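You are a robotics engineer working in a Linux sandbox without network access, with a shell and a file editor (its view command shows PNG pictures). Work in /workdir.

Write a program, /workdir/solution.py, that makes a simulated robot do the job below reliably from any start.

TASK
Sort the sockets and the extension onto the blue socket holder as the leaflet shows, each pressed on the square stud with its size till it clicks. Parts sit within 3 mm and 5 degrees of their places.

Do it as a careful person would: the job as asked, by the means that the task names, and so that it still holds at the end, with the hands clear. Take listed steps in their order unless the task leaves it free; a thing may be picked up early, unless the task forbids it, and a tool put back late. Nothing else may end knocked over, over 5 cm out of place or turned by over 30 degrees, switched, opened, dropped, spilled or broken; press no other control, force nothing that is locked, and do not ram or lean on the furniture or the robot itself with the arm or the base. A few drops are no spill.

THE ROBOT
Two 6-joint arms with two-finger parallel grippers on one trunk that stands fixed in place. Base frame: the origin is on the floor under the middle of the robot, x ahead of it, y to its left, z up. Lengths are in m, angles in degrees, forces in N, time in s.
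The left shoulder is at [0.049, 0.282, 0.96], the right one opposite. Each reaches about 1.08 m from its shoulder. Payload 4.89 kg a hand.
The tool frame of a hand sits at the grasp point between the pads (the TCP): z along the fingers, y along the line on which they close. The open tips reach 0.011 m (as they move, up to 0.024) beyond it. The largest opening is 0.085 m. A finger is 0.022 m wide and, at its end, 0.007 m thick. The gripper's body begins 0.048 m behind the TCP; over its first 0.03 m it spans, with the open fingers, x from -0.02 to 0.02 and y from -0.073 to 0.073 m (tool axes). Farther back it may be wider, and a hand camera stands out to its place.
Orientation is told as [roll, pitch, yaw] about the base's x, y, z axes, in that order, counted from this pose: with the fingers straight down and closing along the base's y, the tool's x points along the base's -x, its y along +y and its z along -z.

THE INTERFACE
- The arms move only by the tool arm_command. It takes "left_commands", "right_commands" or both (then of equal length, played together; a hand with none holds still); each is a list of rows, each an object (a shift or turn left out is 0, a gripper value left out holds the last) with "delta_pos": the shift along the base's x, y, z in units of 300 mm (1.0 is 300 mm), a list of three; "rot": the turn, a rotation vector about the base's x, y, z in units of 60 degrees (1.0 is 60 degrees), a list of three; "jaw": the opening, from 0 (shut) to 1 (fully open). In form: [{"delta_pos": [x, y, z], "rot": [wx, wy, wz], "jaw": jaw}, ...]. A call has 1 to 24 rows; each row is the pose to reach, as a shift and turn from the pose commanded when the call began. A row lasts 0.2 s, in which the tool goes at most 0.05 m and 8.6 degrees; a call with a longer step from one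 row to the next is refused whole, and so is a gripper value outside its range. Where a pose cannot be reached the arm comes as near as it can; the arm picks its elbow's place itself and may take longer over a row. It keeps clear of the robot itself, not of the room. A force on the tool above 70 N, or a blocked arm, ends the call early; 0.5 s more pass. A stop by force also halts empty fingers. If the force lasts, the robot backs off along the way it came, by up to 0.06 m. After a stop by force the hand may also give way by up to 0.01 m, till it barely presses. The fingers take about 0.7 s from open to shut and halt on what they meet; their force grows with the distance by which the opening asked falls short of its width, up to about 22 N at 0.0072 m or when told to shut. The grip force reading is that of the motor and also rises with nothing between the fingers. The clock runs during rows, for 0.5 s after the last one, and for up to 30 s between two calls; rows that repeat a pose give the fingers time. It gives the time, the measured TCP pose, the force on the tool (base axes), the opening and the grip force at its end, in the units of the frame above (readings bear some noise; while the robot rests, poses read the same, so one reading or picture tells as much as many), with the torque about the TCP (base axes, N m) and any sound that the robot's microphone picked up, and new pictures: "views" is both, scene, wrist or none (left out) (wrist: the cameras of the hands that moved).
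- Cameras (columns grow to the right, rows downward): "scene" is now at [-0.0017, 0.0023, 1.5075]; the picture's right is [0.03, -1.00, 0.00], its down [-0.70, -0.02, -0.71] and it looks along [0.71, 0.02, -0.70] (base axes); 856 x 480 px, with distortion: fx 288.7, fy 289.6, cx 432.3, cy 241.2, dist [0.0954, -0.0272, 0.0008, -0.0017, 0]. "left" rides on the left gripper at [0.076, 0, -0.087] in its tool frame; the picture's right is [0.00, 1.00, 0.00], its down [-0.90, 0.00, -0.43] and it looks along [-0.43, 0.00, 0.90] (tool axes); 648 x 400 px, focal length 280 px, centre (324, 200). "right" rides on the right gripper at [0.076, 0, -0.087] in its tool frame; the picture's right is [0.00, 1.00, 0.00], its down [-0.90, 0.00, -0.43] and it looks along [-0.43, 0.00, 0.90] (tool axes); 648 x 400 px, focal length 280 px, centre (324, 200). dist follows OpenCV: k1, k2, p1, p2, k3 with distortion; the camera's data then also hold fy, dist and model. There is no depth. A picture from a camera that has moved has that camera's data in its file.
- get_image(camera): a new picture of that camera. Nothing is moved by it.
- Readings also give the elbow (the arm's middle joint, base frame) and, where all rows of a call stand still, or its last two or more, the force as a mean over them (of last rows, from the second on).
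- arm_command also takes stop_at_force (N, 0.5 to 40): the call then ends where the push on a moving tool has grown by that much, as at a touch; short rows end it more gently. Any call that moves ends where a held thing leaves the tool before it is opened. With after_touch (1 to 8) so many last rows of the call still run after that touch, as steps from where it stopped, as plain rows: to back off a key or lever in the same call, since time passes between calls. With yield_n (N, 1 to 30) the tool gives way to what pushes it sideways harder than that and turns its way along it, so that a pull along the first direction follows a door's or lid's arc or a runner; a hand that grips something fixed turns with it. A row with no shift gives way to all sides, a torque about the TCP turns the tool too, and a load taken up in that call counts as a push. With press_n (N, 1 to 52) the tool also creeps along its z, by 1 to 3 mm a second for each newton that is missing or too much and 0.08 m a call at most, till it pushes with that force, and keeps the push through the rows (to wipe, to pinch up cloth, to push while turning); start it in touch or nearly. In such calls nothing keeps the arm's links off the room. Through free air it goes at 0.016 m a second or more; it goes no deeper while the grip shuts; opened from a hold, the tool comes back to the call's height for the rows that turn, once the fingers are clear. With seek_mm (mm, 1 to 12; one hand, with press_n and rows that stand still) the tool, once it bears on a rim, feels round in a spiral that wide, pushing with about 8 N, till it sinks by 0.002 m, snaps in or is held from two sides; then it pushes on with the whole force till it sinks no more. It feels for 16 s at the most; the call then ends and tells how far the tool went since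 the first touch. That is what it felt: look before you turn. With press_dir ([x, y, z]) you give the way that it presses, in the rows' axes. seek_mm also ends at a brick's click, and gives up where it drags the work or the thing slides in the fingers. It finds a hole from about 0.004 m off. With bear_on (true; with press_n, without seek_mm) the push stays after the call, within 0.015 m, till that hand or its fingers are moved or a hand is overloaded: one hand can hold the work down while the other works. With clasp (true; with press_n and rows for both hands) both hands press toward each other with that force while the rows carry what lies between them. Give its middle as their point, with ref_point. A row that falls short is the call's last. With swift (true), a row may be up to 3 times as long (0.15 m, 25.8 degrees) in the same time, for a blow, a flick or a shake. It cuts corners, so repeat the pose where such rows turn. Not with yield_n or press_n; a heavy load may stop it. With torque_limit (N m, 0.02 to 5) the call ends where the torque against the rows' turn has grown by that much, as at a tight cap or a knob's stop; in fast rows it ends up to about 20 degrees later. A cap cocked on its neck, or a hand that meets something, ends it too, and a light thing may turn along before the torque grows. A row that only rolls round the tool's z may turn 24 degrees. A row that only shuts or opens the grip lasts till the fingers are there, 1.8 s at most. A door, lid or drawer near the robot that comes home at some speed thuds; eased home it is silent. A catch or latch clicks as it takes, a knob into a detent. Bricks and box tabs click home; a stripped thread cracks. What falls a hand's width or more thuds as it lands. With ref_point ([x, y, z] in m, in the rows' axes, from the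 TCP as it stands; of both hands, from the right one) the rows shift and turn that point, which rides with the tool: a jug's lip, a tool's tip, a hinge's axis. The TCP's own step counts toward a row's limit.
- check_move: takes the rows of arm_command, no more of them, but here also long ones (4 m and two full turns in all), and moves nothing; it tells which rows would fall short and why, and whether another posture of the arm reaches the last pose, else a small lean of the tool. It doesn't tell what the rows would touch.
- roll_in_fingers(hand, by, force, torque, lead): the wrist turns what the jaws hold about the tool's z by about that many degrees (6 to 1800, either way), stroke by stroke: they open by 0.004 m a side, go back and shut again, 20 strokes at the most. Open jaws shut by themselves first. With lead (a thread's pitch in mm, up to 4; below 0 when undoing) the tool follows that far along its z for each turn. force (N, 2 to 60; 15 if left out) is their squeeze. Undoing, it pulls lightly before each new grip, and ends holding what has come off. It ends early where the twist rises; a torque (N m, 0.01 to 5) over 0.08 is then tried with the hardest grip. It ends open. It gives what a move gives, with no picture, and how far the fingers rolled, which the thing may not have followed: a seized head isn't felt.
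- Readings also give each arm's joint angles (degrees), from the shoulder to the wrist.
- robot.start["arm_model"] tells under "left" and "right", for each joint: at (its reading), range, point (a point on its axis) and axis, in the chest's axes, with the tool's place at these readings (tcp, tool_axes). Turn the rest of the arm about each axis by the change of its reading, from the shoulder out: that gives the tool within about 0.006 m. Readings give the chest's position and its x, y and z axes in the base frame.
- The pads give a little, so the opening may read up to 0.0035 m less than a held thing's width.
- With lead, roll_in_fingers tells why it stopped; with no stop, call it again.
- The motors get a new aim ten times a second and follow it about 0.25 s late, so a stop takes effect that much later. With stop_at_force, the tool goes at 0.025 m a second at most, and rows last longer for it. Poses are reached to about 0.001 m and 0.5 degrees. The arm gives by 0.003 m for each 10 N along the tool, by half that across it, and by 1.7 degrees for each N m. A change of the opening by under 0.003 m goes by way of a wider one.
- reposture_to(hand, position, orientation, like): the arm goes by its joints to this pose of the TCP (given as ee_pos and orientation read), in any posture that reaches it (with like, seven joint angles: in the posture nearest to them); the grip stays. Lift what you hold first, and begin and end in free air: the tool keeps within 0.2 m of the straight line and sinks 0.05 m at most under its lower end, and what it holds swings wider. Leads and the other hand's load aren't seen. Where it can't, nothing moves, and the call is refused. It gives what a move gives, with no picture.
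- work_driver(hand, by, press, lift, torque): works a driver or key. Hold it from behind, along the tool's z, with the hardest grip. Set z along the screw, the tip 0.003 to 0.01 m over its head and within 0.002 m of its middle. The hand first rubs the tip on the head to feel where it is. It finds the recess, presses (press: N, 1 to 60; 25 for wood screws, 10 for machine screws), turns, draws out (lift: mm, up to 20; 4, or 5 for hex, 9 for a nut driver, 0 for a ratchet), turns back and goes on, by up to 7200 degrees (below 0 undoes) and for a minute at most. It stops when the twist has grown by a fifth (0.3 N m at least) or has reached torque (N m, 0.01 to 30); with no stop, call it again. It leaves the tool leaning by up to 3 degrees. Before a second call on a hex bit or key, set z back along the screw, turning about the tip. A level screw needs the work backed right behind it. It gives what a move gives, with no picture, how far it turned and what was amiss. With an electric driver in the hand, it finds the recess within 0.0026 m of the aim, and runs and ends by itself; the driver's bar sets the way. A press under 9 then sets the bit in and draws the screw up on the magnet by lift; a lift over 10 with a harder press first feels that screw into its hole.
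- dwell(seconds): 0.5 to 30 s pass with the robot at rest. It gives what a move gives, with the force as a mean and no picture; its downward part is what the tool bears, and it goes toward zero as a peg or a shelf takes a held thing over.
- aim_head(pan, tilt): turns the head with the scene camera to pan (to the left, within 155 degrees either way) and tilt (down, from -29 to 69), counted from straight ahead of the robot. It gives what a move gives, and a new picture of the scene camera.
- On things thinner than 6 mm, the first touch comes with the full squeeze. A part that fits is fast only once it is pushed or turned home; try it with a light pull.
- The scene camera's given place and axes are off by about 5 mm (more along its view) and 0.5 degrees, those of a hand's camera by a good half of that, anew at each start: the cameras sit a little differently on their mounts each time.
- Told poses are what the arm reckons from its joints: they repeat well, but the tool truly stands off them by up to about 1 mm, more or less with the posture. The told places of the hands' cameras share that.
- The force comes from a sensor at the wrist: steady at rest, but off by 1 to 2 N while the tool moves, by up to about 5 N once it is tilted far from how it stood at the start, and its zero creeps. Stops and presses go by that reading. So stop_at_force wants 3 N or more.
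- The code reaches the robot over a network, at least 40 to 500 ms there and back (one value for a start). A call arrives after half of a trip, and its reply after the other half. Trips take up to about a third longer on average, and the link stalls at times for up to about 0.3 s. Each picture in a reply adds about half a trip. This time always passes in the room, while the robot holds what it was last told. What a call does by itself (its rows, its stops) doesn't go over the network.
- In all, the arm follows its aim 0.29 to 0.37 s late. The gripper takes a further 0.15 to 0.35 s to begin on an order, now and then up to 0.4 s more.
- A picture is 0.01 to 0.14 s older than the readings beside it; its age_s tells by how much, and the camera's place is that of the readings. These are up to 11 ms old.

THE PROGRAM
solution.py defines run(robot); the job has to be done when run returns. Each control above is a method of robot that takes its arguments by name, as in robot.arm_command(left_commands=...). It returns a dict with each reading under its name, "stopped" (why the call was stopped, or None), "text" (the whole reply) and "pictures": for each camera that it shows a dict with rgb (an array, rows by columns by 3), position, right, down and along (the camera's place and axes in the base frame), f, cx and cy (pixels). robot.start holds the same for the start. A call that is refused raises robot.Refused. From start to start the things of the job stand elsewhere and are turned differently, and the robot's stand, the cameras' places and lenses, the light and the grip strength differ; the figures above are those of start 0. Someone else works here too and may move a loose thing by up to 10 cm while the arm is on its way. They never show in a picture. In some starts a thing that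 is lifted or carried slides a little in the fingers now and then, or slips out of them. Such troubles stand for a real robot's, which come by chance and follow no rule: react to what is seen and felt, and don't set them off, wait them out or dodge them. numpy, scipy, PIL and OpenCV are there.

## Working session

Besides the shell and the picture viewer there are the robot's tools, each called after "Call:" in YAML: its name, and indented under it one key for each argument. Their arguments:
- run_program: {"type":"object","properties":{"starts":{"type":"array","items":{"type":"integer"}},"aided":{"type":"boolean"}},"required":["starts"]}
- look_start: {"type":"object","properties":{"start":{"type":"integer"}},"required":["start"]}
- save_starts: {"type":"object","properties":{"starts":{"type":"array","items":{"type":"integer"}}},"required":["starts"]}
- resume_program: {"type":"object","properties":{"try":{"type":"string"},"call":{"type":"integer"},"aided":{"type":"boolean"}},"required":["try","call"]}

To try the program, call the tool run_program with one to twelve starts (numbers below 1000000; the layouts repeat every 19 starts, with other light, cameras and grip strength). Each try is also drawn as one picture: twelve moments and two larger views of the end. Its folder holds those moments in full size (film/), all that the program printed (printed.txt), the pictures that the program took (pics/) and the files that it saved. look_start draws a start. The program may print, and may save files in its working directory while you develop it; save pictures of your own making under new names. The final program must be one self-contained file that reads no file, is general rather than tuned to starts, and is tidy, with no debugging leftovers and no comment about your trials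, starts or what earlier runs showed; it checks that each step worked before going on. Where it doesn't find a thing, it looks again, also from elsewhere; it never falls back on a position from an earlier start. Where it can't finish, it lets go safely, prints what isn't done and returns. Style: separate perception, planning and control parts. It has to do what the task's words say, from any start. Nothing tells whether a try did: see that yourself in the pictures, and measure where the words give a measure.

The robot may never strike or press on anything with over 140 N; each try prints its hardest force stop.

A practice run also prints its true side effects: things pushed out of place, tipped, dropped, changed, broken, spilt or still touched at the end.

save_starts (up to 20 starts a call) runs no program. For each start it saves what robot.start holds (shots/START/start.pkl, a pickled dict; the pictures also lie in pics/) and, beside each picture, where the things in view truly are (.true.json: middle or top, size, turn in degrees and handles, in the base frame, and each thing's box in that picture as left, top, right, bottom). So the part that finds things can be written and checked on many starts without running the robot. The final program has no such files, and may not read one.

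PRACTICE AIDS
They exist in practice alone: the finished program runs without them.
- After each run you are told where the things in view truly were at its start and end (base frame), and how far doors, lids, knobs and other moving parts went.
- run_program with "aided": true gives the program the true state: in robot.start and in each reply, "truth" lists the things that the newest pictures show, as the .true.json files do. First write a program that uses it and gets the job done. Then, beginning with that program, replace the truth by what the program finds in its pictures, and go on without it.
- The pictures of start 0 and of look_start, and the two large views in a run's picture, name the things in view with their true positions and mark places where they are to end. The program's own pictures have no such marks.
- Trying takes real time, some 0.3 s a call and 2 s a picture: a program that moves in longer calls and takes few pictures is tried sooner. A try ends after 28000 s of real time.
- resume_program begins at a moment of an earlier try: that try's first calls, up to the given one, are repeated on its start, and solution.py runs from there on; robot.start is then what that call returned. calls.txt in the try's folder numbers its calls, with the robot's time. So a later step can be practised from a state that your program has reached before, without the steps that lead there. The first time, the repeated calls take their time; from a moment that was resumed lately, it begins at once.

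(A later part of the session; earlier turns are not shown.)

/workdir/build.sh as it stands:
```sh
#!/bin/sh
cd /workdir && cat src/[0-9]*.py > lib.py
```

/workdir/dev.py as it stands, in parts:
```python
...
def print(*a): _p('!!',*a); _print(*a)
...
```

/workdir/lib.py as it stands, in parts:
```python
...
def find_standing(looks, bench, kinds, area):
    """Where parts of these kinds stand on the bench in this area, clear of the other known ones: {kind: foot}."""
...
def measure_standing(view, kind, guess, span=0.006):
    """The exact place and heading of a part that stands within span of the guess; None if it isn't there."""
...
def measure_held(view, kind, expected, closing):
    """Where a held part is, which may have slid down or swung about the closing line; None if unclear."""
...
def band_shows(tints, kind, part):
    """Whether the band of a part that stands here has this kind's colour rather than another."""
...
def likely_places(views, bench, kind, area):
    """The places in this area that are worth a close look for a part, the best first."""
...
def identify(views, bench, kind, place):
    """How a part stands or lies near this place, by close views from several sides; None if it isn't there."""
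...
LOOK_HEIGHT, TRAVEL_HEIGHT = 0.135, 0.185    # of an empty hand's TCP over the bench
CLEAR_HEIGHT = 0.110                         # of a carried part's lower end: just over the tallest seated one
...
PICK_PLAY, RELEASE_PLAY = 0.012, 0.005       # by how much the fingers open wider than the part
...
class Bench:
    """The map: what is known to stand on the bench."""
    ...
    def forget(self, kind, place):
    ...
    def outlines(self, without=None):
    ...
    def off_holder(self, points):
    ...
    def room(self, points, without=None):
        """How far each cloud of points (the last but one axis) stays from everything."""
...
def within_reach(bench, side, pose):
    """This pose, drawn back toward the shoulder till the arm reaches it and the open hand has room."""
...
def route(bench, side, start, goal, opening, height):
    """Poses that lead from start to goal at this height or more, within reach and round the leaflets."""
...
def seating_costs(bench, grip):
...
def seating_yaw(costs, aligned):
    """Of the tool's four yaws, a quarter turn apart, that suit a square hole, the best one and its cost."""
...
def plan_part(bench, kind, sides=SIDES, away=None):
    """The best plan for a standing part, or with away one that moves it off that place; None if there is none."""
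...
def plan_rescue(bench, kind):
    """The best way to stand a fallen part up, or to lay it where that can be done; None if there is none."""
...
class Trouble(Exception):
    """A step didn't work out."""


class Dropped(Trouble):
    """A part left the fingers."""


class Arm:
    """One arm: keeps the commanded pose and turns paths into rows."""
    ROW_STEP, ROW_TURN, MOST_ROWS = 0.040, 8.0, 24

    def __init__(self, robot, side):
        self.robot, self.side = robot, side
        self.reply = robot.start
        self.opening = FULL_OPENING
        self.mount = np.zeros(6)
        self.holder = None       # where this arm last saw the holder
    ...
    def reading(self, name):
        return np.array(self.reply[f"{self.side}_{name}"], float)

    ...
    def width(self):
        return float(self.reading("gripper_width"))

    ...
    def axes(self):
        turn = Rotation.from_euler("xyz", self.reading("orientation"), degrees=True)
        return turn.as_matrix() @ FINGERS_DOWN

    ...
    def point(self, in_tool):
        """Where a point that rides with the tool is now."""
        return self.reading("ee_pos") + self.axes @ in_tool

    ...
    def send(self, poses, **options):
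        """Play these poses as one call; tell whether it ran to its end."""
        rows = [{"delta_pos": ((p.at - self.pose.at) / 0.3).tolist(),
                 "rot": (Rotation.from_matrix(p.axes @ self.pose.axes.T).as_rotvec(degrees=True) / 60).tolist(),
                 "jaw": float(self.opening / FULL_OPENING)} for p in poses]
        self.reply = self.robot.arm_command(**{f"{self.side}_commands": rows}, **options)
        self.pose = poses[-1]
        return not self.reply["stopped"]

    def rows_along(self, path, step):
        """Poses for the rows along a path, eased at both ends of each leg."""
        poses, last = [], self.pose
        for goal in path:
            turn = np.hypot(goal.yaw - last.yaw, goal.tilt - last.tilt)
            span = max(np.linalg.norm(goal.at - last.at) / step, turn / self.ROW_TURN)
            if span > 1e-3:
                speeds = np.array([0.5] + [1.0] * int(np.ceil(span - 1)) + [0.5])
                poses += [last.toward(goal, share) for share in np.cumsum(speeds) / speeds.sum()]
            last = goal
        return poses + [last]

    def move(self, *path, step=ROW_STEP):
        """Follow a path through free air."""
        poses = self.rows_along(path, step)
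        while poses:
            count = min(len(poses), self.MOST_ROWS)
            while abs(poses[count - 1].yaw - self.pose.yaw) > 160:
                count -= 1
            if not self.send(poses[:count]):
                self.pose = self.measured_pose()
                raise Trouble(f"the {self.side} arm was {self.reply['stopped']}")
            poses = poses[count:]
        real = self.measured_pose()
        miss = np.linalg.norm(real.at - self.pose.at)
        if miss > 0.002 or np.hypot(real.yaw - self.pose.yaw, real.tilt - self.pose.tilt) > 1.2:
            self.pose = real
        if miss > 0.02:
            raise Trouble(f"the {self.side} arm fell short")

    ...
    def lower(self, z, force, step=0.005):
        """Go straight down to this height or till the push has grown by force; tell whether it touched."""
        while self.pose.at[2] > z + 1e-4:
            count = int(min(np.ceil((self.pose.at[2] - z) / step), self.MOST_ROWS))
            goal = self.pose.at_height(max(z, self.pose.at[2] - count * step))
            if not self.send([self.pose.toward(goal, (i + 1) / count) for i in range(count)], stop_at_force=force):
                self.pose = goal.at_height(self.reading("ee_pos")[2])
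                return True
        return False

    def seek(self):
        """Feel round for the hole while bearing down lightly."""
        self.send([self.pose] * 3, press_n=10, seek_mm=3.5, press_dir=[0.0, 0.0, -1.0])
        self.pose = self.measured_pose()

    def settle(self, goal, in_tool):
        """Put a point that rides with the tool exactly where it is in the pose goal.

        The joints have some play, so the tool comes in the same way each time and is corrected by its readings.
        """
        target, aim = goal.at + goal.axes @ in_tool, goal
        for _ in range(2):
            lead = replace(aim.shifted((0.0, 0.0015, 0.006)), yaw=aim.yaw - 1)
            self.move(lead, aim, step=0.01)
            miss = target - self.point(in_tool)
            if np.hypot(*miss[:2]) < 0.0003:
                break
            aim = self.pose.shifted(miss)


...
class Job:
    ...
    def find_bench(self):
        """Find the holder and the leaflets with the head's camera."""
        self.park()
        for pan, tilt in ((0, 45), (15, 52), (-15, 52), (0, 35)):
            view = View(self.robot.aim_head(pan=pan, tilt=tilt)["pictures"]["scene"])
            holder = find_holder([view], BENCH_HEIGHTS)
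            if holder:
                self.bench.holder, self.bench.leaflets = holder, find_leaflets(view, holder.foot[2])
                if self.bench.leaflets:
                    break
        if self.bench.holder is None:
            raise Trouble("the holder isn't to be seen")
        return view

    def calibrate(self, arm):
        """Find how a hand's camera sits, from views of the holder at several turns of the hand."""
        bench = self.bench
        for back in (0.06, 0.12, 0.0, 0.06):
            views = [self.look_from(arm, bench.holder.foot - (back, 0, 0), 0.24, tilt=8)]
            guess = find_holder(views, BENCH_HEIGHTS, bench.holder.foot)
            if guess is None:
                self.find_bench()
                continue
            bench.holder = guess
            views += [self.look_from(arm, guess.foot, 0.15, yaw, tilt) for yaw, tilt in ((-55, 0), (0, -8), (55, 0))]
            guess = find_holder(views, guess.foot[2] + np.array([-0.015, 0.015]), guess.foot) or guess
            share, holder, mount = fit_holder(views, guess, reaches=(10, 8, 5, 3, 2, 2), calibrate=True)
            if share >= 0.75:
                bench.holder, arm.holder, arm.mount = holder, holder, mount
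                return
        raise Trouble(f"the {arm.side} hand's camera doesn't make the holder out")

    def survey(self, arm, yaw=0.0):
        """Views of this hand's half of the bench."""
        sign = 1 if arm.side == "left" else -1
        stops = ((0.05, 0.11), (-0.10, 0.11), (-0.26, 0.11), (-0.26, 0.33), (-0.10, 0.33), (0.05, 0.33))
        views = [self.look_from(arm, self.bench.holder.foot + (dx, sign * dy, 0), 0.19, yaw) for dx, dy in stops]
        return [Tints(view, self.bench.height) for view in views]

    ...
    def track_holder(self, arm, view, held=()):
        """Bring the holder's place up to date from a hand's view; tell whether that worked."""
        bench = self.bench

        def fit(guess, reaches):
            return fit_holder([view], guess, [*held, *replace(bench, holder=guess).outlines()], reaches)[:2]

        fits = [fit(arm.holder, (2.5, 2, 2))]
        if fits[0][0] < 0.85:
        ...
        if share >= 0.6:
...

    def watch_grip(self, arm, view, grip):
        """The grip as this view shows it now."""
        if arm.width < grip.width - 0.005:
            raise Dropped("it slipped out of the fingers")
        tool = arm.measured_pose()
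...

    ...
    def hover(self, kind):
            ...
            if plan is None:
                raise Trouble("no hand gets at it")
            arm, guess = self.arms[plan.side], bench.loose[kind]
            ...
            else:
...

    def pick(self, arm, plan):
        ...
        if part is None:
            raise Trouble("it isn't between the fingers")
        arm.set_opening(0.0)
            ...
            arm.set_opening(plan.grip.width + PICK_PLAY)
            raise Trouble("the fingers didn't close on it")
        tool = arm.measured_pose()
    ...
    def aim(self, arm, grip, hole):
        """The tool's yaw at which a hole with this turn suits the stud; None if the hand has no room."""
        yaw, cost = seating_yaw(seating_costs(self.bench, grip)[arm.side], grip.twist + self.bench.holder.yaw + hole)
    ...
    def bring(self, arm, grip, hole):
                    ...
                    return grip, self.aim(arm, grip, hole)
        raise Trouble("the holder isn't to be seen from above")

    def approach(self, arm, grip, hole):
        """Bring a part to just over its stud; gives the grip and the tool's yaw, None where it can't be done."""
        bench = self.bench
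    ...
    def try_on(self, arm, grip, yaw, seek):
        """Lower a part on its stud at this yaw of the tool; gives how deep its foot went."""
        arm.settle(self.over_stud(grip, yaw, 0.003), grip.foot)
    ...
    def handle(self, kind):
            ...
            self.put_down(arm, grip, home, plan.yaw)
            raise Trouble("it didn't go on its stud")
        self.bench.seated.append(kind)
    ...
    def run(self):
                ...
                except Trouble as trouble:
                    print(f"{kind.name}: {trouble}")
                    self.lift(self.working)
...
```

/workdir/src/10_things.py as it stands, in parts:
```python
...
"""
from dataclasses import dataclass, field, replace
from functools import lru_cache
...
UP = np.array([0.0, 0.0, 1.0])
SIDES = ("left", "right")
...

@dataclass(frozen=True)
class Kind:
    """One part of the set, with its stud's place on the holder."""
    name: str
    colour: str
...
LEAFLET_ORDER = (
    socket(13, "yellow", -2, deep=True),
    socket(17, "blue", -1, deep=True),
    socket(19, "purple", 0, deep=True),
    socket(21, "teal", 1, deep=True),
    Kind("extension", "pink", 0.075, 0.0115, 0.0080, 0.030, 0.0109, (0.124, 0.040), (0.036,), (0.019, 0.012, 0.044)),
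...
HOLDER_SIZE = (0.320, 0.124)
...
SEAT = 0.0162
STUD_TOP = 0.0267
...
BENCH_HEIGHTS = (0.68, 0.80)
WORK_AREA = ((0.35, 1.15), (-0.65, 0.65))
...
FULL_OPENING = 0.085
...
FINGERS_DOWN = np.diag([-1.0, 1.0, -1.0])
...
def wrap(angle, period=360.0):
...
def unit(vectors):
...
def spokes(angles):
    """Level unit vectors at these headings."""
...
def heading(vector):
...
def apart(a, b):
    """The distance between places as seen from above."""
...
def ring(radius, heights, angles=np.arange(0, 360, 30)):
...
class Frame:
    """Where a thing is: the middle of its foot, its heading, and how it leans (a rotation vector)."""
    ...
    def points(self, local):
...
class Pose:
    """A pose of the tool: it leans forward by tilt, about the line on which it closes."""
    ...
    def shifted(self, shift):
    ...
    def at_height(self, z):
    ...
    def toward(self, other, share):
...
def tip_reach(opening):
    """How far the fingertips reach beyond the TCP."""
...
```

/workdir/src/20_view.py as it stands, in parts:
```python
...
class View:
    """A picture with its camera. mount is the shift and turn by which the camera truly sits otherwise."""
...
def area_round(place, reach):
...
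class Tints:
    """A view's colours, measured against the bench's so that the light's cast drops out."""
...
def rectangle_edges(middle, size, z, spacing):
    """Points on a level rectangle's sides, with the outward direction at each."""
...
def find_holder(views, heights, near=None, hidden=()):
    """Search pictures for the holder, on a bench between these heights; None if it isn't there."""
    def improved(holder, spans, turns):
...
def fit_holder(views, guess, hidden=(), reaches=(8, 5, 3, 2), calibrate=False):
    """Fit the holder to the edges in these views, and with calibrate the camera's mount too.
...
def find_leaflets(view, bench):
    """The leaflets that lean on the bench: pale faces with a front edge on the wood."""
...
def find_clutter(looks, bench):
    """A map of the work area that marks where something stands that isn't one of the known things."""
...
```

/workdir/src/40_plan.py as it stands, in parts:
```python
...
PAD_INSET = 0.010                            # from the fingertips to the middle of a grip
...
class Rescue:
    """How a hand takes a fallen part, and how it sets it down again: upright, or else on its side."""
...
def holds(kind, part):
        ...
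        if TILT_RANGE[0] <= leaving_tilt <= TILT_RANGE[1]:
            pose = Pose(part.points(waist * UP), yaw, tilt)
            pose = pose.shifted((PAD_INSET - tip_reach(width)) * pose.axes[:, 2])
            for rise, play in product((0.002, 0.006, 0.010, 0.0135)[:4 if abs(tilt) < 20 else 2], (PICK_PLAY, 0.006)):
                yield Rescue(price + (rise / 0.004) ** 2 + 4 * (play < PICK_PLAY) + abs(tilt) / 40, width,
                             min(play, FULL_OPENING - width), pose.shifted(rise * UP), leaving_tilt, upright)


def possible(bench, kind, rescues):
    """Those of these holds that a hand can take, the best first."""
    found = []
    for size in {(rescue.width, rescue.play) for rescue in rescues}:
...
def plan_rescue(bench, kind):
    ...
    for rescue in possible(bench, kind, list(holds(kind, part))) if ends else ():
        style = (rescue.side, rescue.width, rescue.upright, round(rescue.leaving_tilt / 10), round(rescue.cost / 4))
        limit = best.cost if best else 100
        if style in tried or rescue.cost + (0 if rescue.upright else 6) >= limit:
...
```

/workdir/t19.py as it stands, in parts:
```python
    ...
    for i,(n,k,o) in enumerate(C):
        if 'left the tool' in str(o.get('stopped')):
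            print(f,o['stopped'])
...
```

```bash
cd /workdir && cat > src/50_arm.py <<'EOF'


# ======================================================================================
# Control
# ======================================================================================

class Trouble(Exception):
    """A step didn't work out."""


class Dropped(Trouble):
    """A part left the fingers."""


class Blocked(Trouble):
    """The hand met something that isn't on the map."""


@dataclass
class Load:
    """What a hand carries: how far it reaches below the TCP, and the pose and opening at which it was taken."""
    kind: Kind
    hang: float
    origin: Pose
    opening: float


class Arm:
    """One arm: keeps the commanded pose and turns paths into rows."""
    ROW_STEP, LOADED_STEP, ROW_TURN, MOST_ROWS = 0.040, 0.025, 8.0, 24
    EMPTY = 0.008            # fingers that have closed farther than this hold nothing

    def __init__(self, robot, side):
        self.robot, self.side = robot, side
        self.reply = robot.start
        self.opening = FULL_OPENING
        self.load = None
        self.clicked = False
        self.mount = np.zeros(6)
        self.holder = None       # where this arm last saw the holder
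        self.pose = Pose(np.zeros(3))
        self.pose = self.measured_pose()

    def reading(self, name):
        return np.array(self.reply[f"{self.side}_{name}"], float)

    @property
    def width(self):
        return float(self.reading("gripper_width"))

    @property
    def axes(self):
        turn = Rotation.from_euler("xyz", self.reading("orientation"), degrees=True)
        return turn.as_matrix() @ FINGERS_DOWN

    def measured_pose(self):
        axes = self.axes
        yaw = self.pose.yaw + wrap(heading(axes[:, 1]) - 90 - self.pose.yaw)
        return Pose(self.reading("ee_pos"), yaw, np.degrees(np.arctan2(axes[:, 2] @ spokes(yaw), -axes[2, 2])))

    def point(self, in_tool):
        """Where a point that rides with the tool is now."""
        return self.reading("ee_pos") + self.axes @ in_tool

    def look(self):
        picture = self.robot.get_image(camera=self.side)["pictures"][self.side]
        return View(picture, self.mount, self.width)

    def send(self, poses, **options):
        """Play these poses as one call; tell whether it ran to its end."""
        rows = [{"delta_pos": ((p.at - self.pose.at) / 0.3).tolist(),
                 "rot": (Rotation.from_matrix(p.axes @ self.pose.axes.T).as_rotvec(degrees=True) / 60).tolist(),
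                 "jaw": float(min(self.opening / FULL_OPENING, 1))} for p in poses]
        try:
            self.reply = self.robot.arm_command(**{f"{self.side}_commands": rows}, **options)
        except self.robot.Refused as refusal:
            raise Trouble(f"a move was refused: {refusal}") from refusal
        stopped = str(self.reply["stopped"] or "")
        self.clicked |= any(sound in str(self.reply.get("heard")) for sound in ("snap", "click"))
        self.pose = self.measured_pose() if "left the tool" in stopped else poses[-1]
        if self.load and self.width < self.EMPTY:
            self.load = None
            raise Dropped("it slipped out of the fingers")
        if "left the tool" in stopped:
            raise Trouble(f"the {self.side} arm was {stopped}")
        return not stopped

    def rows_along(self, path, step):
        """Poses for the rows along a path, eased at both ends of each leg."""
        poses, last = [], self.pose
        for goal in path:
            turn = np.hypot(goal.yaw - last.yaw, goal.tilt - last.tilt)
            span = max(np.linalg.norm(goal.at - last.at) / step, turn / self.ROW_TURN)
            if span > 1e-3:
                speeds = np.array([0.5] + [1.0] * int(np.ceil(span - 1)) + [0.5])
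                poses += [last.toward(goal, share) for share in np.cumsum(speeds) / speeds.sum()]
            last = goal
        return poses + [last]

    def move(self, *path, step=None):
        """Follow a path through free air."""
        poses = self.rows_along(path, step or (self.LOADED_STEP if self.load else self.ROW_STEP))
        while poses:
            count = min(len(poses), self.MOST_ROWS)
            while abs(poses[count - 1].yaw - self.pose.yaw) + abs(poses[count - 1].tilt - self.pose.tilt) > 160:
                count -= 1
            if not self.send(poses[:count]):
                self.pose = self.measured_pose()
                raise Blocked(f"the {self.side} arm was {self.reply['stopped']}")
            poses = poses[count:]
        real = self.measured_pose()
        miss = np.linalg.norm(real.at - self.pose.at)
        if miss > 0.002 or np.hypot(real.yaw - self.pose.yaw, real.tilt - self.pose.tilt) > 1.2:
            self.pose = real
        if miss > 0.02:
            raise Trouble(f"the {self.side} arm fell short")

    def set_opening(self, opening):
        self.opening = opening
        self.send([self.pose] * 2)

    def grasp(self, kind, width, hang):
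        """Close the fingers on a part of this width."""
        opening = self.opening
        self.set_opening(0.0)
        if abs(self.width - width) > 0.0035:
            self.set_opening(opening)
            raise Trouble("the fingers didn't close on it")
        self.load = Load(kind, hang, self.pose, opening)

    def release(self, opening):
        self.load = None
        self.set_opening(opening)

    def lower(self, z, force, step=0.005):
        """Go straight down to this height or till the push has grown by force; tell whether it touched."""
        while self.pose.at[2] > z + 1e-4:
            count = int(min(np.ceil((self.pose.at[2] - z) / step), self.MOST_ROWS))
            goal = self.pose.at_height(max(z, self.pose.at[2] - count * step))
            if not self.send([self.pose.toward(goal, (i + 1) / count) for i in range(count)], stop_at_force=force):
                self.pose = goal.at_height(self.reading("ee_pos")[2])
                return True
        return False

    def touch_down(self, z):
        """Lower the load till it bears on something, which is expected at this height; tell whether it does."""
        return self.lower(z + 0.008, force=6) or self.lower(z - 0.012, force=4, step=0.001)

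    def seek(self):
        """Feel round for the hole while bearing down lightly."""
        self.send([self.pose] * 3, press_n=10, seek_mm=3.5, press_dir=[0.0, 0.0, -1.0])
        self.pose = self.measured_pose()

    def settle(self, goal, in_tool):
        """Put a point that rides with the tool exactly where it is in the pose goal.

        The joints have some play, so the tool comes in the same way each time and is corrected by its readings.
        """
        target, aim = goal.at + goal.axes @ in_tool, goal
        for _ in range(2):
            lead = replace(aim.shifted((0.0, 0.0015, 0.006)), yaw=aim.yaw - 1)
            self.move(lead, aim, step=0.01)
            miss = target - self.point(in_tool)
            if np.hypot(*miss[:2]) < 0.0003:
                break
            aim = self.pose.shifted(miss)


class Hands:
    """Both arms: one works over the bench while the other waits at the side."""

    def __init__(self, robot, bench):
        self.bench = bench
        self.arms = {side: Arm(robot, side) for side in SIDES}
        self.working = None

    @staticmethod
    def parking(arm):
        return Pose(np.array([0.42, 0.52 if arm.side == "left" else -0.52, 1.05]))

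    @staticmethod
    def travel_height(arm):
        return CLEAR_HEIGHT + arm.load.hang if arm.load else TRAVEL_HEIGHT

    def nearer(self, place):
        return self.arms["left" if place[1] > 0 else "right"]

    def clear_the_view(self):
        for arm in self.arms.values():
            arm.move(arm.pose.at_height(max(arm.pose.at[2], self.parking(arm).at[2])), self.parking(arm))

    def go(self, arm, goal):
        """Take a hand to a pose over the bench."""
        if self.working not in (None, arm):
            self.park()
        self.working = arm
        arm.move(*route(self.bench, arm.side, arm.pose, goal, max(arm.opening, arm.width), self.travel_height(arm)))

    def go_over(self, arm, goal):
        self.go(arm, goal.at_height(self.bench.height + self.travel_height(arm)))

    def lift(self, arm):
        z = max(arm.pose.at[2], self.bench.height + self.travel_height(arm))
        arm.move(arm.pose.at_height(z), step=arm.LOADED_STEP)

    def park(self):
        if self.working:
            self.go(self.working, self.parking(self.working))
        self.working = None
EOF
cat > src/60_job.py <<'EOF'


# ======================================================================================
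# The job
# ======================================================================================

class Scout:
    """Takes the cameras about and keeps the map up to date."""
    SURVEY = ((0.05, 0.11), (-0.10, 0.11), (-0.26, 0.11), (-0.26, 0.33), (-0.10, 0.33), (0.05, 0.33))
    WIDE_SURVEY = ((0.15, 0.22), (-0.02, 0.02), (-0.18, 0.02), (-0.36, 0.12), (-0.36, 0.40), (-0.18, 0.46), (0.02, 0.46))

    def __init__(self, robot, hands, bench):
        self.robot, self.hands, self.bench = robot, hands, bench

    def look_from(self, arm, place, height, yaw=0.0, tilt=15.0):
        arm.opening = FULL_OPENING
        pose = Pose(np.array([place[0], place[1], self.bench.height + height]), yaw, tilt)
        self.hands.go(arm, within_reach(self.bench, arm.side, pose))
        return arm.look()

    def survey(self, arm, stops=SURVEY, turn=0.0):
        """Views of this hand's half of the bench."""
        sign = 1 if arm.side == "left" else -1
        return [self.look_from(arm, self.bench.holder.foot + (dx, sign * dy, 0), 0.19, sign * turn) for dx, dy in stops]

    # ---- the holder -------------------------------------------------------------------

    def find_bench(self):
        """Find the holder and the leaflets with the head's camera; gives its view."""
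        self.hands.park()
        for pan, tilt in ((0, 45), (15, 52), (-15, 52), (0, 35)):
            view = View(self.robot.aim_head(pan=pan, tilt=tilt)["pictures"]["scene"])
            holder = find_holder([view], BENCH_HEIGHTS)
            if holder:
                self.bench.holder, self.bench.leaflets = holder, find_leaflets(view, holder.foot[2])
                if self.bench.leaflets:
                    break
        if self.bench.holder is None:
            raise Trouble("the holder isn't to be seen")
        return view

    def calibrate(self, arm):
        """Find how a hand's camera sits, from views of the holder at several turns of the hand."""
        bench = self.bench
        for back in (0.06, 0.12, 0.0, 0.06):
            views = [self.look_from(arm, bench.holder.foot - (back, 0, 0), 0.24, tilt=8)]
            guess = find_holder(views, BENCH_HEIGHTS, bench.holder.foot)
            if guess is None:
                self.find_bench()
                continue
            bench.holder = guess
            views += [self.look_from(arm, guess.foot, 0.15, yaw, tilt) for yaw, tilt in ((-55, 0), (0, -8), (55, 0))]
            guess = find_holder(views, guess.foot[2] + np.array([-0.015, 0.015]), guess.foot) or guess
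            share, holder, mount = fit_holder(views, guess, reaches=(10, 8, 5, 3, 2, 2), calibrate=True)
            if share >= 0.75:
                bench.holder, arm.holder, arm.mount = holder, holder, mount
                return
        raise Trouble(f"the {arm.side} hand's camera doesn't make the holder out")

    def track_holder(self, arm, view, held=()):
        """Bring the holder's place up to date from a hand's view; tell whether that worked."""
        bench = self.bench

        def fit(guess, reaches):
            return fit_holder([view], guess, [*held, *replace(bench, holder=guess).outlines()], reaches)[:2]

        fits = [fit(arm.holder, (2.5, 2, 2))]
        if fits[0][0] < 0.85:
            fits += [fit(bench.holder, reaches) for reaches in ((4, 3, 2), (8, 5, 3, 2))]
        if max(share for share, _ in fits) < 0.6:
            guess = find_holder([view], [bench.height] * 2, bench.holder.foot, held)
            fits += [fit(guess, (10, 8, 5, 3, 2))] if guess else []
        share, holder = max(fits, key=lambda fitted: fitted[0])
        if share >= 0.6:
            bench.holder = arm.holder = holder
        return share >= 0.6

    def refind_holder(self):
        arm = self.hands.nearer(self.bench.holder.foot)
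        for back, yaw in ((0.03, 0), (0.10, 0), (0.0, 50), (0.0, -50)):
            if self.track_holder(arm, self.look_from(arm, self.bench.holder.foot - (back, 0, 0), 0.24, yaw, 0)):
                return
        raise Trouble("the holder isn't to be seen from above")

    # ---- the parts --------------------------------------------------------------------

    def note_standing(self, views):
        """Map anew the parts that stand on the bench; gives the views' colours."""
        bench, looks = self.bench, [Tints(view, self.bench.height) for view in views]
        kinds = [kind for kind in LEAFLET_ORDER if kind not in bench.seated]
        for kind, part in list(bench.loose.items()):
            bench.forget(kind, part.foot)
        bench.loose = {kind: Frame(foot) for kind, foot in find_standing(looks, bench, kinds, WORK_AREA).items()}
        return looks

    def map_bench(self):
        bench, head_view, views = self.bench, self.find_bench(), []
        for arm in self.hands.arms.values():
            self.calibrate(arm)
            bench.leaflets = find_leaflets(head_view, bench.height) or bench.leaflets
            views += self.survey(arm)
        bench.clutter = find_clutter(self.note_standing(views), bench)
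        bench.known_wood = [*bench.holder.points(rectangle_edges((0, 0), HOLDER_SIZE, 0, 0.02)[0]),
                            *(part.foot for part in bench.loose.values())]

    def refresh(self):
        self.refind_holder()
        self.note_standing([view for arm in self.hands.arms.values() for view in self.survey(arm)])

    def examine(self, kind, place):
        """Look at a place from close by, and map the part if it is there; tell whether it is."""
        arm = self.hands.nearer(place)
        views = [self.look_from(arm, place, LOOK_HEIGHT, yaw, tilt) for yaw, tilt in ((-65, 0), (0, 8), (65, 0))]
        if self.bench.off_holder(place) < 0.02:
            self.track_holder(arm, views[1])
        part = identify(views, self.bench, kind, place)
        if part:
            self.bench.loose[kind] = part
        return part is not None

    def sweeps(self, near):
        """Sets of views that reach ever farther from a place, each with the area that it covers."""
        views = []
        if near is not None:
            views += [self.look_from(self.hands.nearer(near), near + shift, 0.19, yaw)
                      for shift, yaw in (((-0.06, 0, 0), 0), ((0, 0.07, 0), -35), ((0, -0.07, 0), 35), ((-0.16, 0, 0), 0))]
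            yield views, area_round(near, 0.16)
        for stops, turn in ((self.SURVEY, 0.0), (self.WIDE_SURVEY, 25.0)):
            views += [view for arm in self.hands.arms.values() for view in self.survey(arm, stops, turn)]
            yield views, WORK_AREA

    def search(self, kind):
        """Look for a part where it was last, then round that place, then all over the bench."""
        near = self.bench.last_seen.get(kind)
        if near is not None and self.examine(kind, near):
            return
        for views, area in self.sweeps(near):
            if any(self.examine(kind, place) for place in likely_places(views, self.bench, kind, area)[:3]):
                return
        raise Lost("it isn't to be seen on the bench")

    def sits(self, kind):
        """Whether a part is seen on its stud, from where the hand is or else from three sides."""
        arm = self.hands.working
        for yaw in (None, 0, 50, -50):
            view = arm.look() if yaw is None else self.look_from(arm, self.bench.seat(kind).foot, 0.16, yaw, 0)
            self.track_holder(arm, view)
            seat = self.bench.seat(kind)
            part = measure_standing(view, kind, seat)
            if part and np.linalg.norm(part.foot - seat.foot) < 0.003:
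                return True
        return False

    @staticmethod
    def watch_grip(arm, view, grip):
        """The grip as this view shows it now."""
        tool = arm.measured_pose()
        closing = spokes(tool.yaw + 90)
        expected = Frame(arm.point(grip.foot), tool.yaw - grip.twist, (grip.tilt - tool.tilt) * closing)
        part = measure_held(view, grip.kind, expected, closing)
        if part:
            grip = replace(grip, foot=(part.foot - tool.at) @ arm.axes, tilt=tool.tilt + part.lean @ closing,
                           twist=grip.twist + wrap(expected.yaw - part.yaw, 360 / grip.kind.corners))
        arm.load.hang = grip.hang
        return grip


class Job:
    STEPS = 14               # for one part, at the most
    ENTERED = 0.0033         # a foot this far below a stud's top has slipped over it

    def __init__(self, robot):
        self.bench = Bench()
        self.hands = Hands(robot, self.bench)
        self.scout = Scout(robot, self.hands, self.bench)

    # ---- taking up and setting down ---------------------------------------------------

    def hover(self, kind, away):
        """Go over a standing part and measure it; gives the plan for it, None if there is none."""
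        bench = self.bench
        plan = plan_part(bench, kind, away=away)
        for turn in (0, 40) if plan else ():
            arm, guess = self.hands.arms[plan.side], bench.loose[kind]
            arm.opening = plan.grip.width + 0.03
            pose = plan.grip.pose(guess.foot, np.clip(plan.yaw, -60, 60) - np.copysign(turn, plan.yaw))
            self.hands.go(arm, within_reach(bench, arm.side, pose.at_height(bench.height + LOOK_HEIGHT)))
            view = arm.look()
            part = measure_standing(view, kind, guess)
            if part and band_shows(Tints(view, bench.height), kind, part):
                bench.loose[kind] = part
                return plan_part(bench, kind, [arm.side], away)
        if plan:
            bench.forget(kind, bench.loose[kind].foot)
            raise Trouble("it isn't where it was")

    def reach_down(self, arm, goal):
        """Bring the open fingers down round a part."""
        if arm.lower(goal.at[2], force=6):
            if arm.pose.at[2] > goal.at[2] + 0.004:
                self.bench.failed_poses.append(goal)
                raise Blocked("the hand met something on its way down")
            arm.move(arm.pose.shifted(0.002 * UP))

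    def pick(self, arm, plan):
        """Close the fingers on a standing part; gives the grip as it came out."""
        kind, part = plan.grip.kind, self.bench.loose[plan.grip.kind]
        goal = plan.grip.pose(part.foot, plan.yaw)
        arm.opening = plan.grip.width + PICK_PLAY
        above = goal.at_height(self.bench.height + LOOK_HEIGHT)
        self.bench.forget(kind, part.foot)
        arm.move(above)
        arm.settle(above, plan.grip.foot)
        self.reach_down(arm, goal)
        part = measure_standing(arm.look(), kind, part, 0.004)
        if part is None:
            self.bench.failed_poses.append(goal)
            raise Trouble("it isn't between the fingers")
        arm.grasp(kind, plan.grip.width, plan.grip.hang)
        tool = arm.measured_pose()
        foot = (part.foot - tool.at) @ arm.axes * (1, 0, 1)
        grip = replace(plan.grip, foot=foot, tilt=tool.tilt, twist=tool.yaw - part.yaw)
        return self.scout.watch_grip(arm, arm.look(), grip)

    def set_down(self, arm, goal, opening):
        """Lower the load in this pose till it bears, and let go of it."""
        self.hands.go_over(arm, goal)
        if not arm.touch_down(goal.at[2]) or arm.pose.at[2] > goal.at[2] + 0.016:
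            self.bench.failed_poses.append(goal)
            raise Blocked("it didn't come to rest on the bench")
        arm.release(opening)
        self.hands.lift(arm)

    def stand_on(self, arm, grip, spot, yaw):
        """Stand a held part on a spot of the bench."""
        self.hands.go_over(arm, grip.pose(spot, yaw))
        grip = self.scout.watch_grip(arm, arm.look(), grip)
        self.set_down(arm, grip.pose(spot, yaw), grip.width + PICK_PLAY)
        self.bench.loose[grip.kind] = Frame(spot, yaw - grip.twist)

    def rescue(self, kind):
        """Stand a fallen part up, or lay it where that can be done; tell whether there is a way."""
        bench, plan = self.bench, plan_rescue(self.bench, kind)
        if plan is None:
            return False
        arm, part = self.hands.arms[plan.side], bench.loose[kind]
        arm.opening = plan.width + plan.play
        self.hands.go_over(arm, plan.take)
        bench.forget(kind, part.points(kind.height / 2 * UP))
        arm.move(plan.take.at_height(bench.height + LOOK_HEIGHT))
        self.reach_down(arm, plan.take)
        bench.failed_poses.append(plan.take)
        arm.grasp(kind, plan.width, max(plan.take.at[2], plan.leave.at[2]) - bench.height)
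        self.set_down(arm, plan.leave, plan.width + plan.play)
        bench.forget(kind, plan.outcome.points(kind.height / 2 * UP))
        return True

    # ---- onto the stud ----------------------------------------------------------------

    def over_stud(self, grip, yaw, gap):
        return grip.pose(self.bench.seat(grip.kind).foot + (STUD_TOP - SEAT + gap) * UP, yaw)

    def depth(self, arm, grip):
        """How far the held part's foot is below the studs' tops."""
        return self.bench.height + STUD_TOP - arm.point(grip.foot)[2]

    def aim(self, arm, grip, hole):
        """The tool's yaw at which a hole with this turn suits the stud; None if the hand has no room."""
        yaw, cost = seating_yaw(seating_costs(self.bench, grip)[arm.side], grip.twist + self.bench.holder.yaw + hole)
        return yaw if cost < 100 else None

    def look_down(self, arm, grip):
        """Measure the held part and the holder; gives the grip and whether the holder was seen."""
        view = arm.look()
        grip = self.scout.watch_grip(arm, view, grip)
        held = arm.point(grip.foot) + ring(grip.kind.radius + 0.002, (0, grip.kind.height))
        return grip, self.scout.track_holder(arm, view, [held])

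    def bring(self, arm, grip, hole):
        """Carry a part over its stud, wherever the holder is by now; gives the grip and the tool's yaw."""
        for back, rise in ((0, 0), (0, 0), (0, 0.05), (0.08, 0.05), (0.16, 0.05), (0, 0), (0, 0.05)):
            yaw, before = self.aim(arm, grip, hole), self.bench.seat(grip.kind).foot
            if yaw is None:
                return grip, None
            self.hands.go(arm, grip.pose(before + (-back, 0, CLEAR_HEIGHT - SEAT + rise), yaw))
            grip, seen = self.look_down(arm, grip)
            if seen and not back and apart(self.bench.seat(grip.kind).foot, before) < 0.008:
                return grip, self.aim(arm, grip, hole)
        raise Blocked("the holder isn't to be seen from above")

    def approach(self, arm, grip, hole):
        """Bring a part to just over its stud; gives the grip and the tool's yaw, None where it can't be done."""
        bench = self.bench
        for chances in (2, 1, 0):
            grip, yaw = self.bring(arm, grip, hole)
            if yaw is None:
                break
            start, before = self.over_stud(grip, yaw, 0.009), bench.seat(grip.kind).foot
            arm.move(start.at_height(arm.pose.at[2]))
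            if not arm.lower(start.at[2], force=6):
                grip, seen = self.look_down(arm, grip)
                if (seen or not chances) and apart(bench.seat(grip.kind).foot, before) < 0.004:
                    return grip, yaw + wrap(grip.twist + bench.holder.yaw + hole - yaw, 90)
            self.hands.lift(arm)
        return grip, None

    def try_on(self, arm, grip, yaw, seek):
        """Lower a part on its stud at this yaw of the tool; gives how deep its foot went."""
        arm.settle(self.over_stud(grip, yaw, 0.003), grip.foot)
        arm.clicked = False
        arm.lower(arm.pose.at[2] - 0.009, force=5, step=0.001)
        if seek and self.depth(arm, grip) < self.ENTERED:
            arm.seek()
        return self.depth(arm, grip)

    def press_home(self, arm, grip):
        """Push a part that has slipped over its stud down till it clicks; tell whether it is home."""
        for force in (22, 32, 40):
            if not arm.clicked:
                arm.lower(arm.pose.at[2] + self.depth(arm, grip) - (STUD_TOP - SEAT) - 0.012, force, step=0.0015)
        return arm.clicked or self.depth(arm, self.scout.watch_grip(arm, arm.look(), grip)) > STUD_TOP - SEAT - 0.001

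    def seat(self, arm, grip):
        """Put a held part on its stud; gives the grip and whether the part is home."""
        bench = self.bench
        arm.clicked = False
        if apart(arm.point(grip.foot), bench.seat(grip.kind).foot) < 0.003 and self.depth(arm, grip) > self.ENTERED:
            if self.press_home(arm, grip):
                return grip, True
        depths = {hole: -abs(wrap(grip.twist + bench.holder.yaw + hole, 90)) for hole in grip.kind.holes}
        for seek in (False, False, True):
            for hole in sorted(depths, key=depths.get, reverse=True):
                grip, yaw = self.approach(arm, grip, hole)
                if yaw is not None:
                    depths[hole] = self.try_on(arm, grip, yaw, seek)
                    if depths[hole] > self.ENTERED and self.press_home(arm, grip):
                        return grip, True
                    self.hands.lift(arm)
        return grip, False

    # ---- one part ---------------------------------------------------------------------

    def carry(self, kind, away=None):
        """Take a standing part to its stud or to a better spot; tell whether there is a way."""
        bench, plan = self.bench, self.hover(kind, away)
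        if plan is None:
            return False
        arm, home = self.hands.arms[plan.side], bench.loose[kind].foot
        grip = self.pick(arm, plan)
        if plan.spot is not None:
            self.stand_on(arm, grip, plan.spot, plan.spot_yaw)
            return True
        grip, pressed = self.seat(arm, grip)
        if not pressed:
            self.stand_on(arm, grip, home, plan.yaw)
            raise Trouble("it didn't go on its stud")
        arm.release(grip.width + RELEASE_PLAY)
        bench.seated.append(kind)
        self.hands.lift(arm)
        self.verify(kind)
        return True

    def verify(self, kind):
        if not self.scout.sits(kind):
            print(f"{kind.name}: it isn't seen on its stud")
            self.bench.seated.remove(kind)
            self.bench.forget(kind, self.bench.seat(kind).foot)

    def make_room(self, kind):
        """Move the nearest of the standing parts round this one aside."""
        place = self.bench.loose[kind].points(kind.height / 2 * UP)
        gaps = {other: apart(part.foot, place) for other, part in self.bench.loose.items() if other != kind and not part.tipped}
        if not any(self.carry(other, place) for other in sorted(gaps, key=gaps.get) if gaps[other] < 0.12):
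            self.bench.forget(kind, place)
            raise Trouble("no hand gets at it")

    def advance(self, kind):
        """Bring a part one step nearer to its stud."""
        if kind not in self.bench.loose:
            self.scout.search(kind)
        if not (self.rescue(kind) if self.bench.loose[kind].tipped else self.carry(kind)):
            self.make_room(kind)

    def free_hand(self):
        """After a mishap, put back what the working hand still holds and take it up clear of the bench."""
        arm = self.hands.working
        for _ in range(4 if arm else 0):
            with suppress(Trouble):
                if arm.load:
                    load = arm.load
                    self.hands.go_over(arm, load.origin)
                    arm.touch_down(load.origin.at[2])
                    arm.release(load.opening)
                self.hands.lift(arm)
                return

    def sort_in(self, kind):
        for _ in range(self.STEPS):
            try:
                if kind in self.bench.seated:
                    return
                self.advance(kind)
            except Trouble as trouble:
                print(f"{kind.name}: {trouble}")
                if isinstance(trouble, Dropped):
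                    self.bench.forget(trouble.kind, trouble.place)
                self.free_hand()
                if isinstance(trouble, Lost):
                    return
                if isinstance(trouble, Blocked):
                    with suppress(Trouble):
                        self.scout.refresh()

    def run(self):
        try:
            self.hands.clear_the_view()
            self.scout.map_bench()
            for kind in LEAFLET_ORDER:
                self.sort_in(kind)
            for kind in LEAFLET_ORDER:
                if kind in self.bench.seated:
                    self.verify(kind)
                self.sort_in(kind)
        except Trouble as trouble:
            print(trouble)
        finally:
            self.free_hand()
            with suppress(Trouble):
                self.hands.park()
        undone = [kind.name for kind in LEAFLET_ORDER if kind not in self.bench.seated]
        print(f"Not on the holder: {', '.join(undone)}." if undone else "All parts are on their studs.")


def run(robot):
    Job(robot).run()
EOF
python - <<'EOF'
p='/workdir/src/50_arm.py'; s=open(p).read()
s=s.replace('''    """A part left the fingers."""
''','''    """A part left the fingers over this place."""

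    def __init__(self, kind, place):
        super().__init__("it slipped out of the fingers")
        self.kind, self.place = kind, place
''')
s=s.replace('''

@dataclass
class Load:''','''

class Lost(Trouble):
    """A part is nowhere to be seen."""


@dataclass
class Load:''')
s=s.replace('''            self.load = None
            raise Dropped("it slipped out of the fingers")
''','''            kind, self.load = self.load.kind, None
            raise Dropped(kind, self.reading("ee_pos"))
''')
open(p,'w').write(s)
p='/workdir/src/10_things.py'; s=open(p).read()
s=s.replace("from dataclasses import","from contextlib import suppress\nfrom dataclasses import")
open(p,'w').write(s)
EOF
cat o1.txt o2.txt
```

```text
8 socket 12 [0.88 0.05 0.75] left 13 10.0 0 -> 0.0 0 0.012 lay [-19.  -3.  20.]
8 socket 12 [0.88 0.05 0.75] left 8 0.0 34 -> 60.0 -56 0.012 up [-27.   0.  18.]
16 socket 17 [ 0.51 -0.3   0.75] right 6 -76.0 34 -> 0.0 -56 0.012 up [-6. 26. 18.]
2 deep socket 21 [ 0.49 -0.2   0.76] right 3 -7.0 34 -> 0.0 -56 0.012 up [-45.   6.  17.]
14 socket 22 [ 0.54 -0.03  0.76] right 6 -80.0 -56 -> 0.0 34 0.012 up [  5. -30.  14.]
13 deep socket 17 [ 0.81 -0.07  0.75] right 11 44.0 0 -> 90.0 0 0.012 lay [27. 27. 16.]
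13 deep socket 17 [ 0.81 -0.07  0.75] left 6 -90.0 34 -> 60.0 -56 0.012 up [ 0. 46. 18.]
8 socket 17 [ 0.78 -0.31  0.75] right 6 22.0 34 -> -30.0 -56 0.012 up [-25. -10.  18.]
   NONE 1 socket 13 [ 0.89 -0.07  0.75] -66 ['NONE'] 7 0
lie {'lay up': 21, 'up': 56, 'NONE': 1, 'end up': 2} time 2.2 5.2
   NONE 8 socket 12 [0.87 0.04 0.78] -180 ['NONE'] 14 99
   NONE 4 deep socket 21 [ 0.82 -0.24  0.82] -180 ['NONE'] 11 492
   NONE 12 socket 12 [0.8  0.04 0.78] -180 ['NONE'] 14 423
   NONE 15 deep socket 21 [0.74 0.18 0.82] -180 ['NONE'] 11 480
   NONE 18 deep socket 17 [ 0.73 -0.21  0.82] -180 ['NONE'] 14 788
   NONE 0 socket 17 [0.86 0.04 0.78] -180 ['NONE'] 14 112
   NONE 13 deep socket 17 [ 0.84 -0.05  0.82] -180 ['NONE'] 5 550
   NONE 8 socket 17 [ 0.87 -0.21  0.78] -180 ['NONE'] 14 104
   NONE 13 socket 12 [0.62 0.1  0.78] -180 ['NONE'] 10 445
   NONE 6 socket 19 [0.64 0.24 0.78] -180 ['NONE'] 11 746
   NONE 1 deep socket 17 [ 0.81 -0.22  0.82] -180 ['NONE'] 4 633
   NONE 16 deep socket 19 [0.75 0.13 0.82] -180 ['NONE'] 14 780
   NONE 4 socket 19 [0.58 0.08 0.78] -180 ['NONE'] 14 734
   NONE 11 deep socket 21 [ 0.69 -0.01  0.82] -180 ['NONE'] 14 826
   NONE 7 socket 19 [ 0.62 -0.07  0.78] -180 ['NONE'] 14 529
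   NONE 16 socket 17 [ 0.46 -0.28  0.78] -180 ['NONE'] 14 764
   NONE 16 deep socket 13 [0.87 0.25 0.82] -180 ['NONE'] 14 400
   NONE 8 socket 19 [0.76 0.35 0.78] -180 ['NONE'] 14 470
   NONE 16 deep socket 19 [0.67 0.2  0.82] -180 ['NONE'] 14 854
inv {'NONE': 19, 'lay up': 1} time 4.6 7.0
15 deep socket 21 [ 0.61 -0.07  0.76] right 13 -85.0 0 -> 30.0 0 0.008000000000000007 end [38.  3.  6.]
15 deep socket 21 [ 0.61 -0.07  0.76] right 4 -60.0 34 -> -60.0 -56 0.012 up [-23.  40.  17.]
18 deep socket 19 [0.68 0.09 0.75] left 12 4.0 0 -> -60.0 0 0.008000000000000007 end [  3. -38.   6.]
18 deep socket 19 [0.68 0.09 0.75] right 4 30.0 34 -> -60.0 -56 0.012 up [-40. -23.  18.]
14 socket 10 [ 0.82 -0.22  0.75] right 28 0.0 -18 -> 90.0 -18 0.012 end [ 4. 19. 26.]
14 socket 10 [ 0.82 -0.22  0.75] right 9 0.0 34 -> -90.0 -56 0.012 up [-27.   0.  18.]
7 extension [ 0.79 -0.17  0.75] right 27 0.0 -18 -> 30.0 -18 0.010000000000000009 end [ 1. 38. 18.]
7 extension [ 0.79 -0.17  0.75] right 8 -60.0 34 -> -60.0 -56 0.012 up [-13.  23.  18.]
18 deep socket 21 [0.67 0.21 0.76] left 11 4.0 0 -> 30.0 0 0.008000000000000007 end [  3. -38.   6.]
18 deep socket 21 [0.67 0.21 0.76] left 4 -60.0 -50 -> 0.0 40 0.012 up [ 24. -42.  15.]
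18 deep socket 19 [0.68 0.07 0.75] left 13 4.0 0 -> -60.0 0 0.008000000000000007 end [  3. -38.   6.]
18 deep socket 19 [0.68 0.07 0.75] right 4 30.0 34 -> -60.0 -56 0.012 up [-40. -23.  18.]
   NONE 5 socket 10 [ 0.85 -0.1   0.75] 87 ['NONE'] 14 0
   NONE 6 socket 10 [0.88 0.14 0.75] 90 ['NONE'] 9 0
   NONE 18 socket 17 [0.83 0.02 0.75] 94 ['NONE'] 14 0
edge {'end up': 26, 'NONE': 3, 'lay up': 1} time 2.5 8.2
15 deep socket 17 [ 0.71 -0.04  0.77] left 6 71.0 -56 -> 0.0 34 0.012 up [16. 47. 14.]
16 deep socket 21 [ 0.69 -0.07  0.77] left 6 -65.0 34 -> 30.0 -56 0.012 up [-25.  52.  17.]
17 socket 10 [ 0.84 -0.08  0.77] right 12 31.0 0 -> 0.0 0 0.012 lay [-16. -10.  20.]
17 socket 10 [ 0.84 -0.08  0.77] right 8 0.0 34 -> -60.0 -56 0.012 up [-27.  -0.  18.]
5 deep socket 19 [0.84 0.04 0.77] left 7 19.0 0 -> -30.0 0 0.012 lay [-36. -12.  16.]
5 deep socket 19 [0.84 0.04 0.77] left 4 -30.0 34 -> 60.0 -56 0.012 up [-40.  23.  18.]
   NONE 5 socket 14 [0.79 0.02 0.77] 99 ['NONE'] 14 0
9 extension [ 0.72 -0.03  0.77] right 9 52.0 34 -> -30.0 -56 0.012 up [-32. -41.  18.]
   NONE 11 socket 12 [0.66 0.14 0.77] 158 ['NONE'] 14 0
   NONE 6 socket 12 [0.81 0.09 0.77] 60 ['NONE'] 9 0
   NONE 2 socket 13 [0.61 0.01 0.77] 4 ['NONE'] 14 0
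   NONE 13 extension [0.87 0.28 0.77] -163 ['NONE'] 8 0
   NONE 8 socket 17 [ 0.64 -0.09  0.77] -159 ['NONE'] 14 0
   NONE 0 socket 10 [0.84 0.12 0.77] -135 ['NONE'] 14 0
   NONE 16 socket 13 [ 0.62 -0.15  0.77] -73 ['NONE'] 14 0
   NONE 7 socket 19 [ 0.71 -0.06  0.77] 37 ['NONE'] 14 0
   NONE 10 socket 22 [0.79 0.02 0.77] 171 ['NONE'] 11 0
   NONE 3 socket 13 [ 0.81 -0.08  0.77] 159 ['NONE'] 14 0
   NONE 2 socket 19 [0.51 0.03 0.77] -160 ['NONE'] 14 0
on {'up': 14, 'lay up': 8, 'NONE': 12, 'end up': 6} time 2.1 6.0
```

```bash
cd /workdir && tail -n 12 o1.txt
```

```text
   NONE 1 deep socket 17 [ 0.81 -0.22  0.82] -180 ['NONE'] 4 633
   NONE 16 deep socket 19 [0.75 0.13 0.82] -180 ['NONE'] 14 780
   NONE 4 socket 19 [0.58 0.08 0.78] -180 ['NONE'] 14 734
   NONE 11 deep socket 21 [ 0.69 -0.01  0.82] -180 ['NONE'] 14 826
   NONE 7 socket 19 [ 0.62 -0.07  0.78] -180 ['NONE'] 14 529
   NONE 16 socket 17 [ 0.46 -0.28  0.78] -180 ['NONE'] 14 764
   NONE 16 deep socket 13 [0.87 0.25 0.82] -180 ['NONE'] 14 400
   NONE 8 socket 19 [0.76 0.35 0.78] -180 ['NONE'] 14 470
   NONE 16 deep socket 19 [0.67 0.2  0.82] -180 ['NONE'] 14 854
inv {'NONE': 19, 'lay up': 1} time 4.6 7.0
   NONE 2 extension [0.99 0.13 0.74] 0 ['NONE'] 14 0
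moved {'ok': 97, 'detour': 2, 'NONE': 1} time 0.6 6.4
```

```bash
cd /workdir && python - <<'EOF'
p='/workdir/src/40_plan.py'; s=open(p).read()
old=s[s.index("            pose = Pose(part.points(waist * UP), yaw, tilt)"):s.index("def possible(")]
new='''            pose = Pose(part.points(waist * UP), yaw, tilt)
            fingers = pose.axes[:, 2]
            pose = pose.shifted((PAD_INSET - tip_reach(width)) * fingers)
            shallower = unit(fingers @ axis * axis - fingers + 1e-9)
            for back, play in product((0.002, 0.006, 0.010, 0.0135)[:4 if abs(tilt) < 20 else 2], (PICK_PLAY, 0.006)):
                yield Rescue(price + (back / 0.004) ** 2 + 4 * (play < PICK_PLAY) + abs(tilt) / 40, width,
                             min(play, FULL_OPENING - width), pose.shifted(back * shallower), leaving_tilt, upright)


'''
s=s.replace(old,new)
s=s.replace('''        style = (rescue.side, rescue.width, rescue.upright, round(rescue.leaving_tilt / 10), round(rescue.cost / 4))
''','''        in_tool = (part.foot - rescue.take.at) @ rescue.take.axes
        style = (rescue.side, rescue.upright, round(rescue.leaving_tilt), *np.round(in_tool, 3))
''')
open(p,'w').write(s)
EOF
./build.sh; (timeout 400 python t21.py 1 inv 16) > o1.txt 2>&1 & (timeout 400 python t21.py 5 lie 40) > o2.txt 2>&1; wait; cat o1.txt; tail -n 3 o2.txt
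```

```text
8 socket 12 [0.87 0.04 0.78] left 18 -20.0 34 -> 60.0 -56 0.012 lay [-13.   5.  -0.]
8 socket 12 [0.87 0.04 0.78] left 8 60.0 34 -> 60.0 -56 0.012 up [-13. -23.  18.]
4 deep socket 21 [ 0.82 -0.24  0.82] right 9 0.0 34 -> -60.0 -56 0.012 lay [-14.   0. -27.]
4 deep socket 21 [ 0.82 -0.24  0.82] right 4 -60.0 34 -> -60.0 -56 0.012 up [-23.  40.  17.]
12 socket 12 [0.8  0.04 0.78] left 18 0.0 34 -> 60.0 -56 0.012 lay [-14.   0.  -7.]
12 socket 12 [0.8  0.04 0.78] right 9 60.0 34 -> -60.0 -56 0.012 up [-13. -23.  18.]
15 deep socket 21 [0.74 0.18 0.82] left 9 0.0 34 -> 60.0 -56 0.012 lay [-14.   0. -27.]
15 deep socket 21 [0.74 0.18 0.82] left 4 60.0 34 -> 30.0 -56 0.012 up [-23. -40.  17.]
18 deep socket 17 [ 0.73 -0.21  0.82] left 12 -20.0 34 -> 60.0 -56 0.012 lay [-13.   5. -26.]
18 deep socket 17 [ 0.73 -0.21  0.82] right 5 60.0 34 -> -60.0 -56 0.012 up [-23. -40.  18.]
0 socket 17 [0.86 0.04 0.78] right 14 80.0 34 -> -60.0 -56 0.012 lay [ -2. -14.  -0.]
0 socket 17 [0.86 0.04 0.78] right 6 -60.0 34 -> -60.0 -56 0.012 up [-13.  23.  18.]
inv {'lay up': 16} time 6.1 14.7
2 extension [0.9  0.14 0.75] left 9 22.0 34 -> 30.0 -56 0.012 up [-25. -10.  18.]
18 socket 12 [0.67 0.39 0.75] left 8 23.0 34 -> 60.0 -56 0.012 up [-25. -11.  18.]
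lie {'up': 28, 'end up': 3, 'lay up': 9} time 5.2 13.3
```

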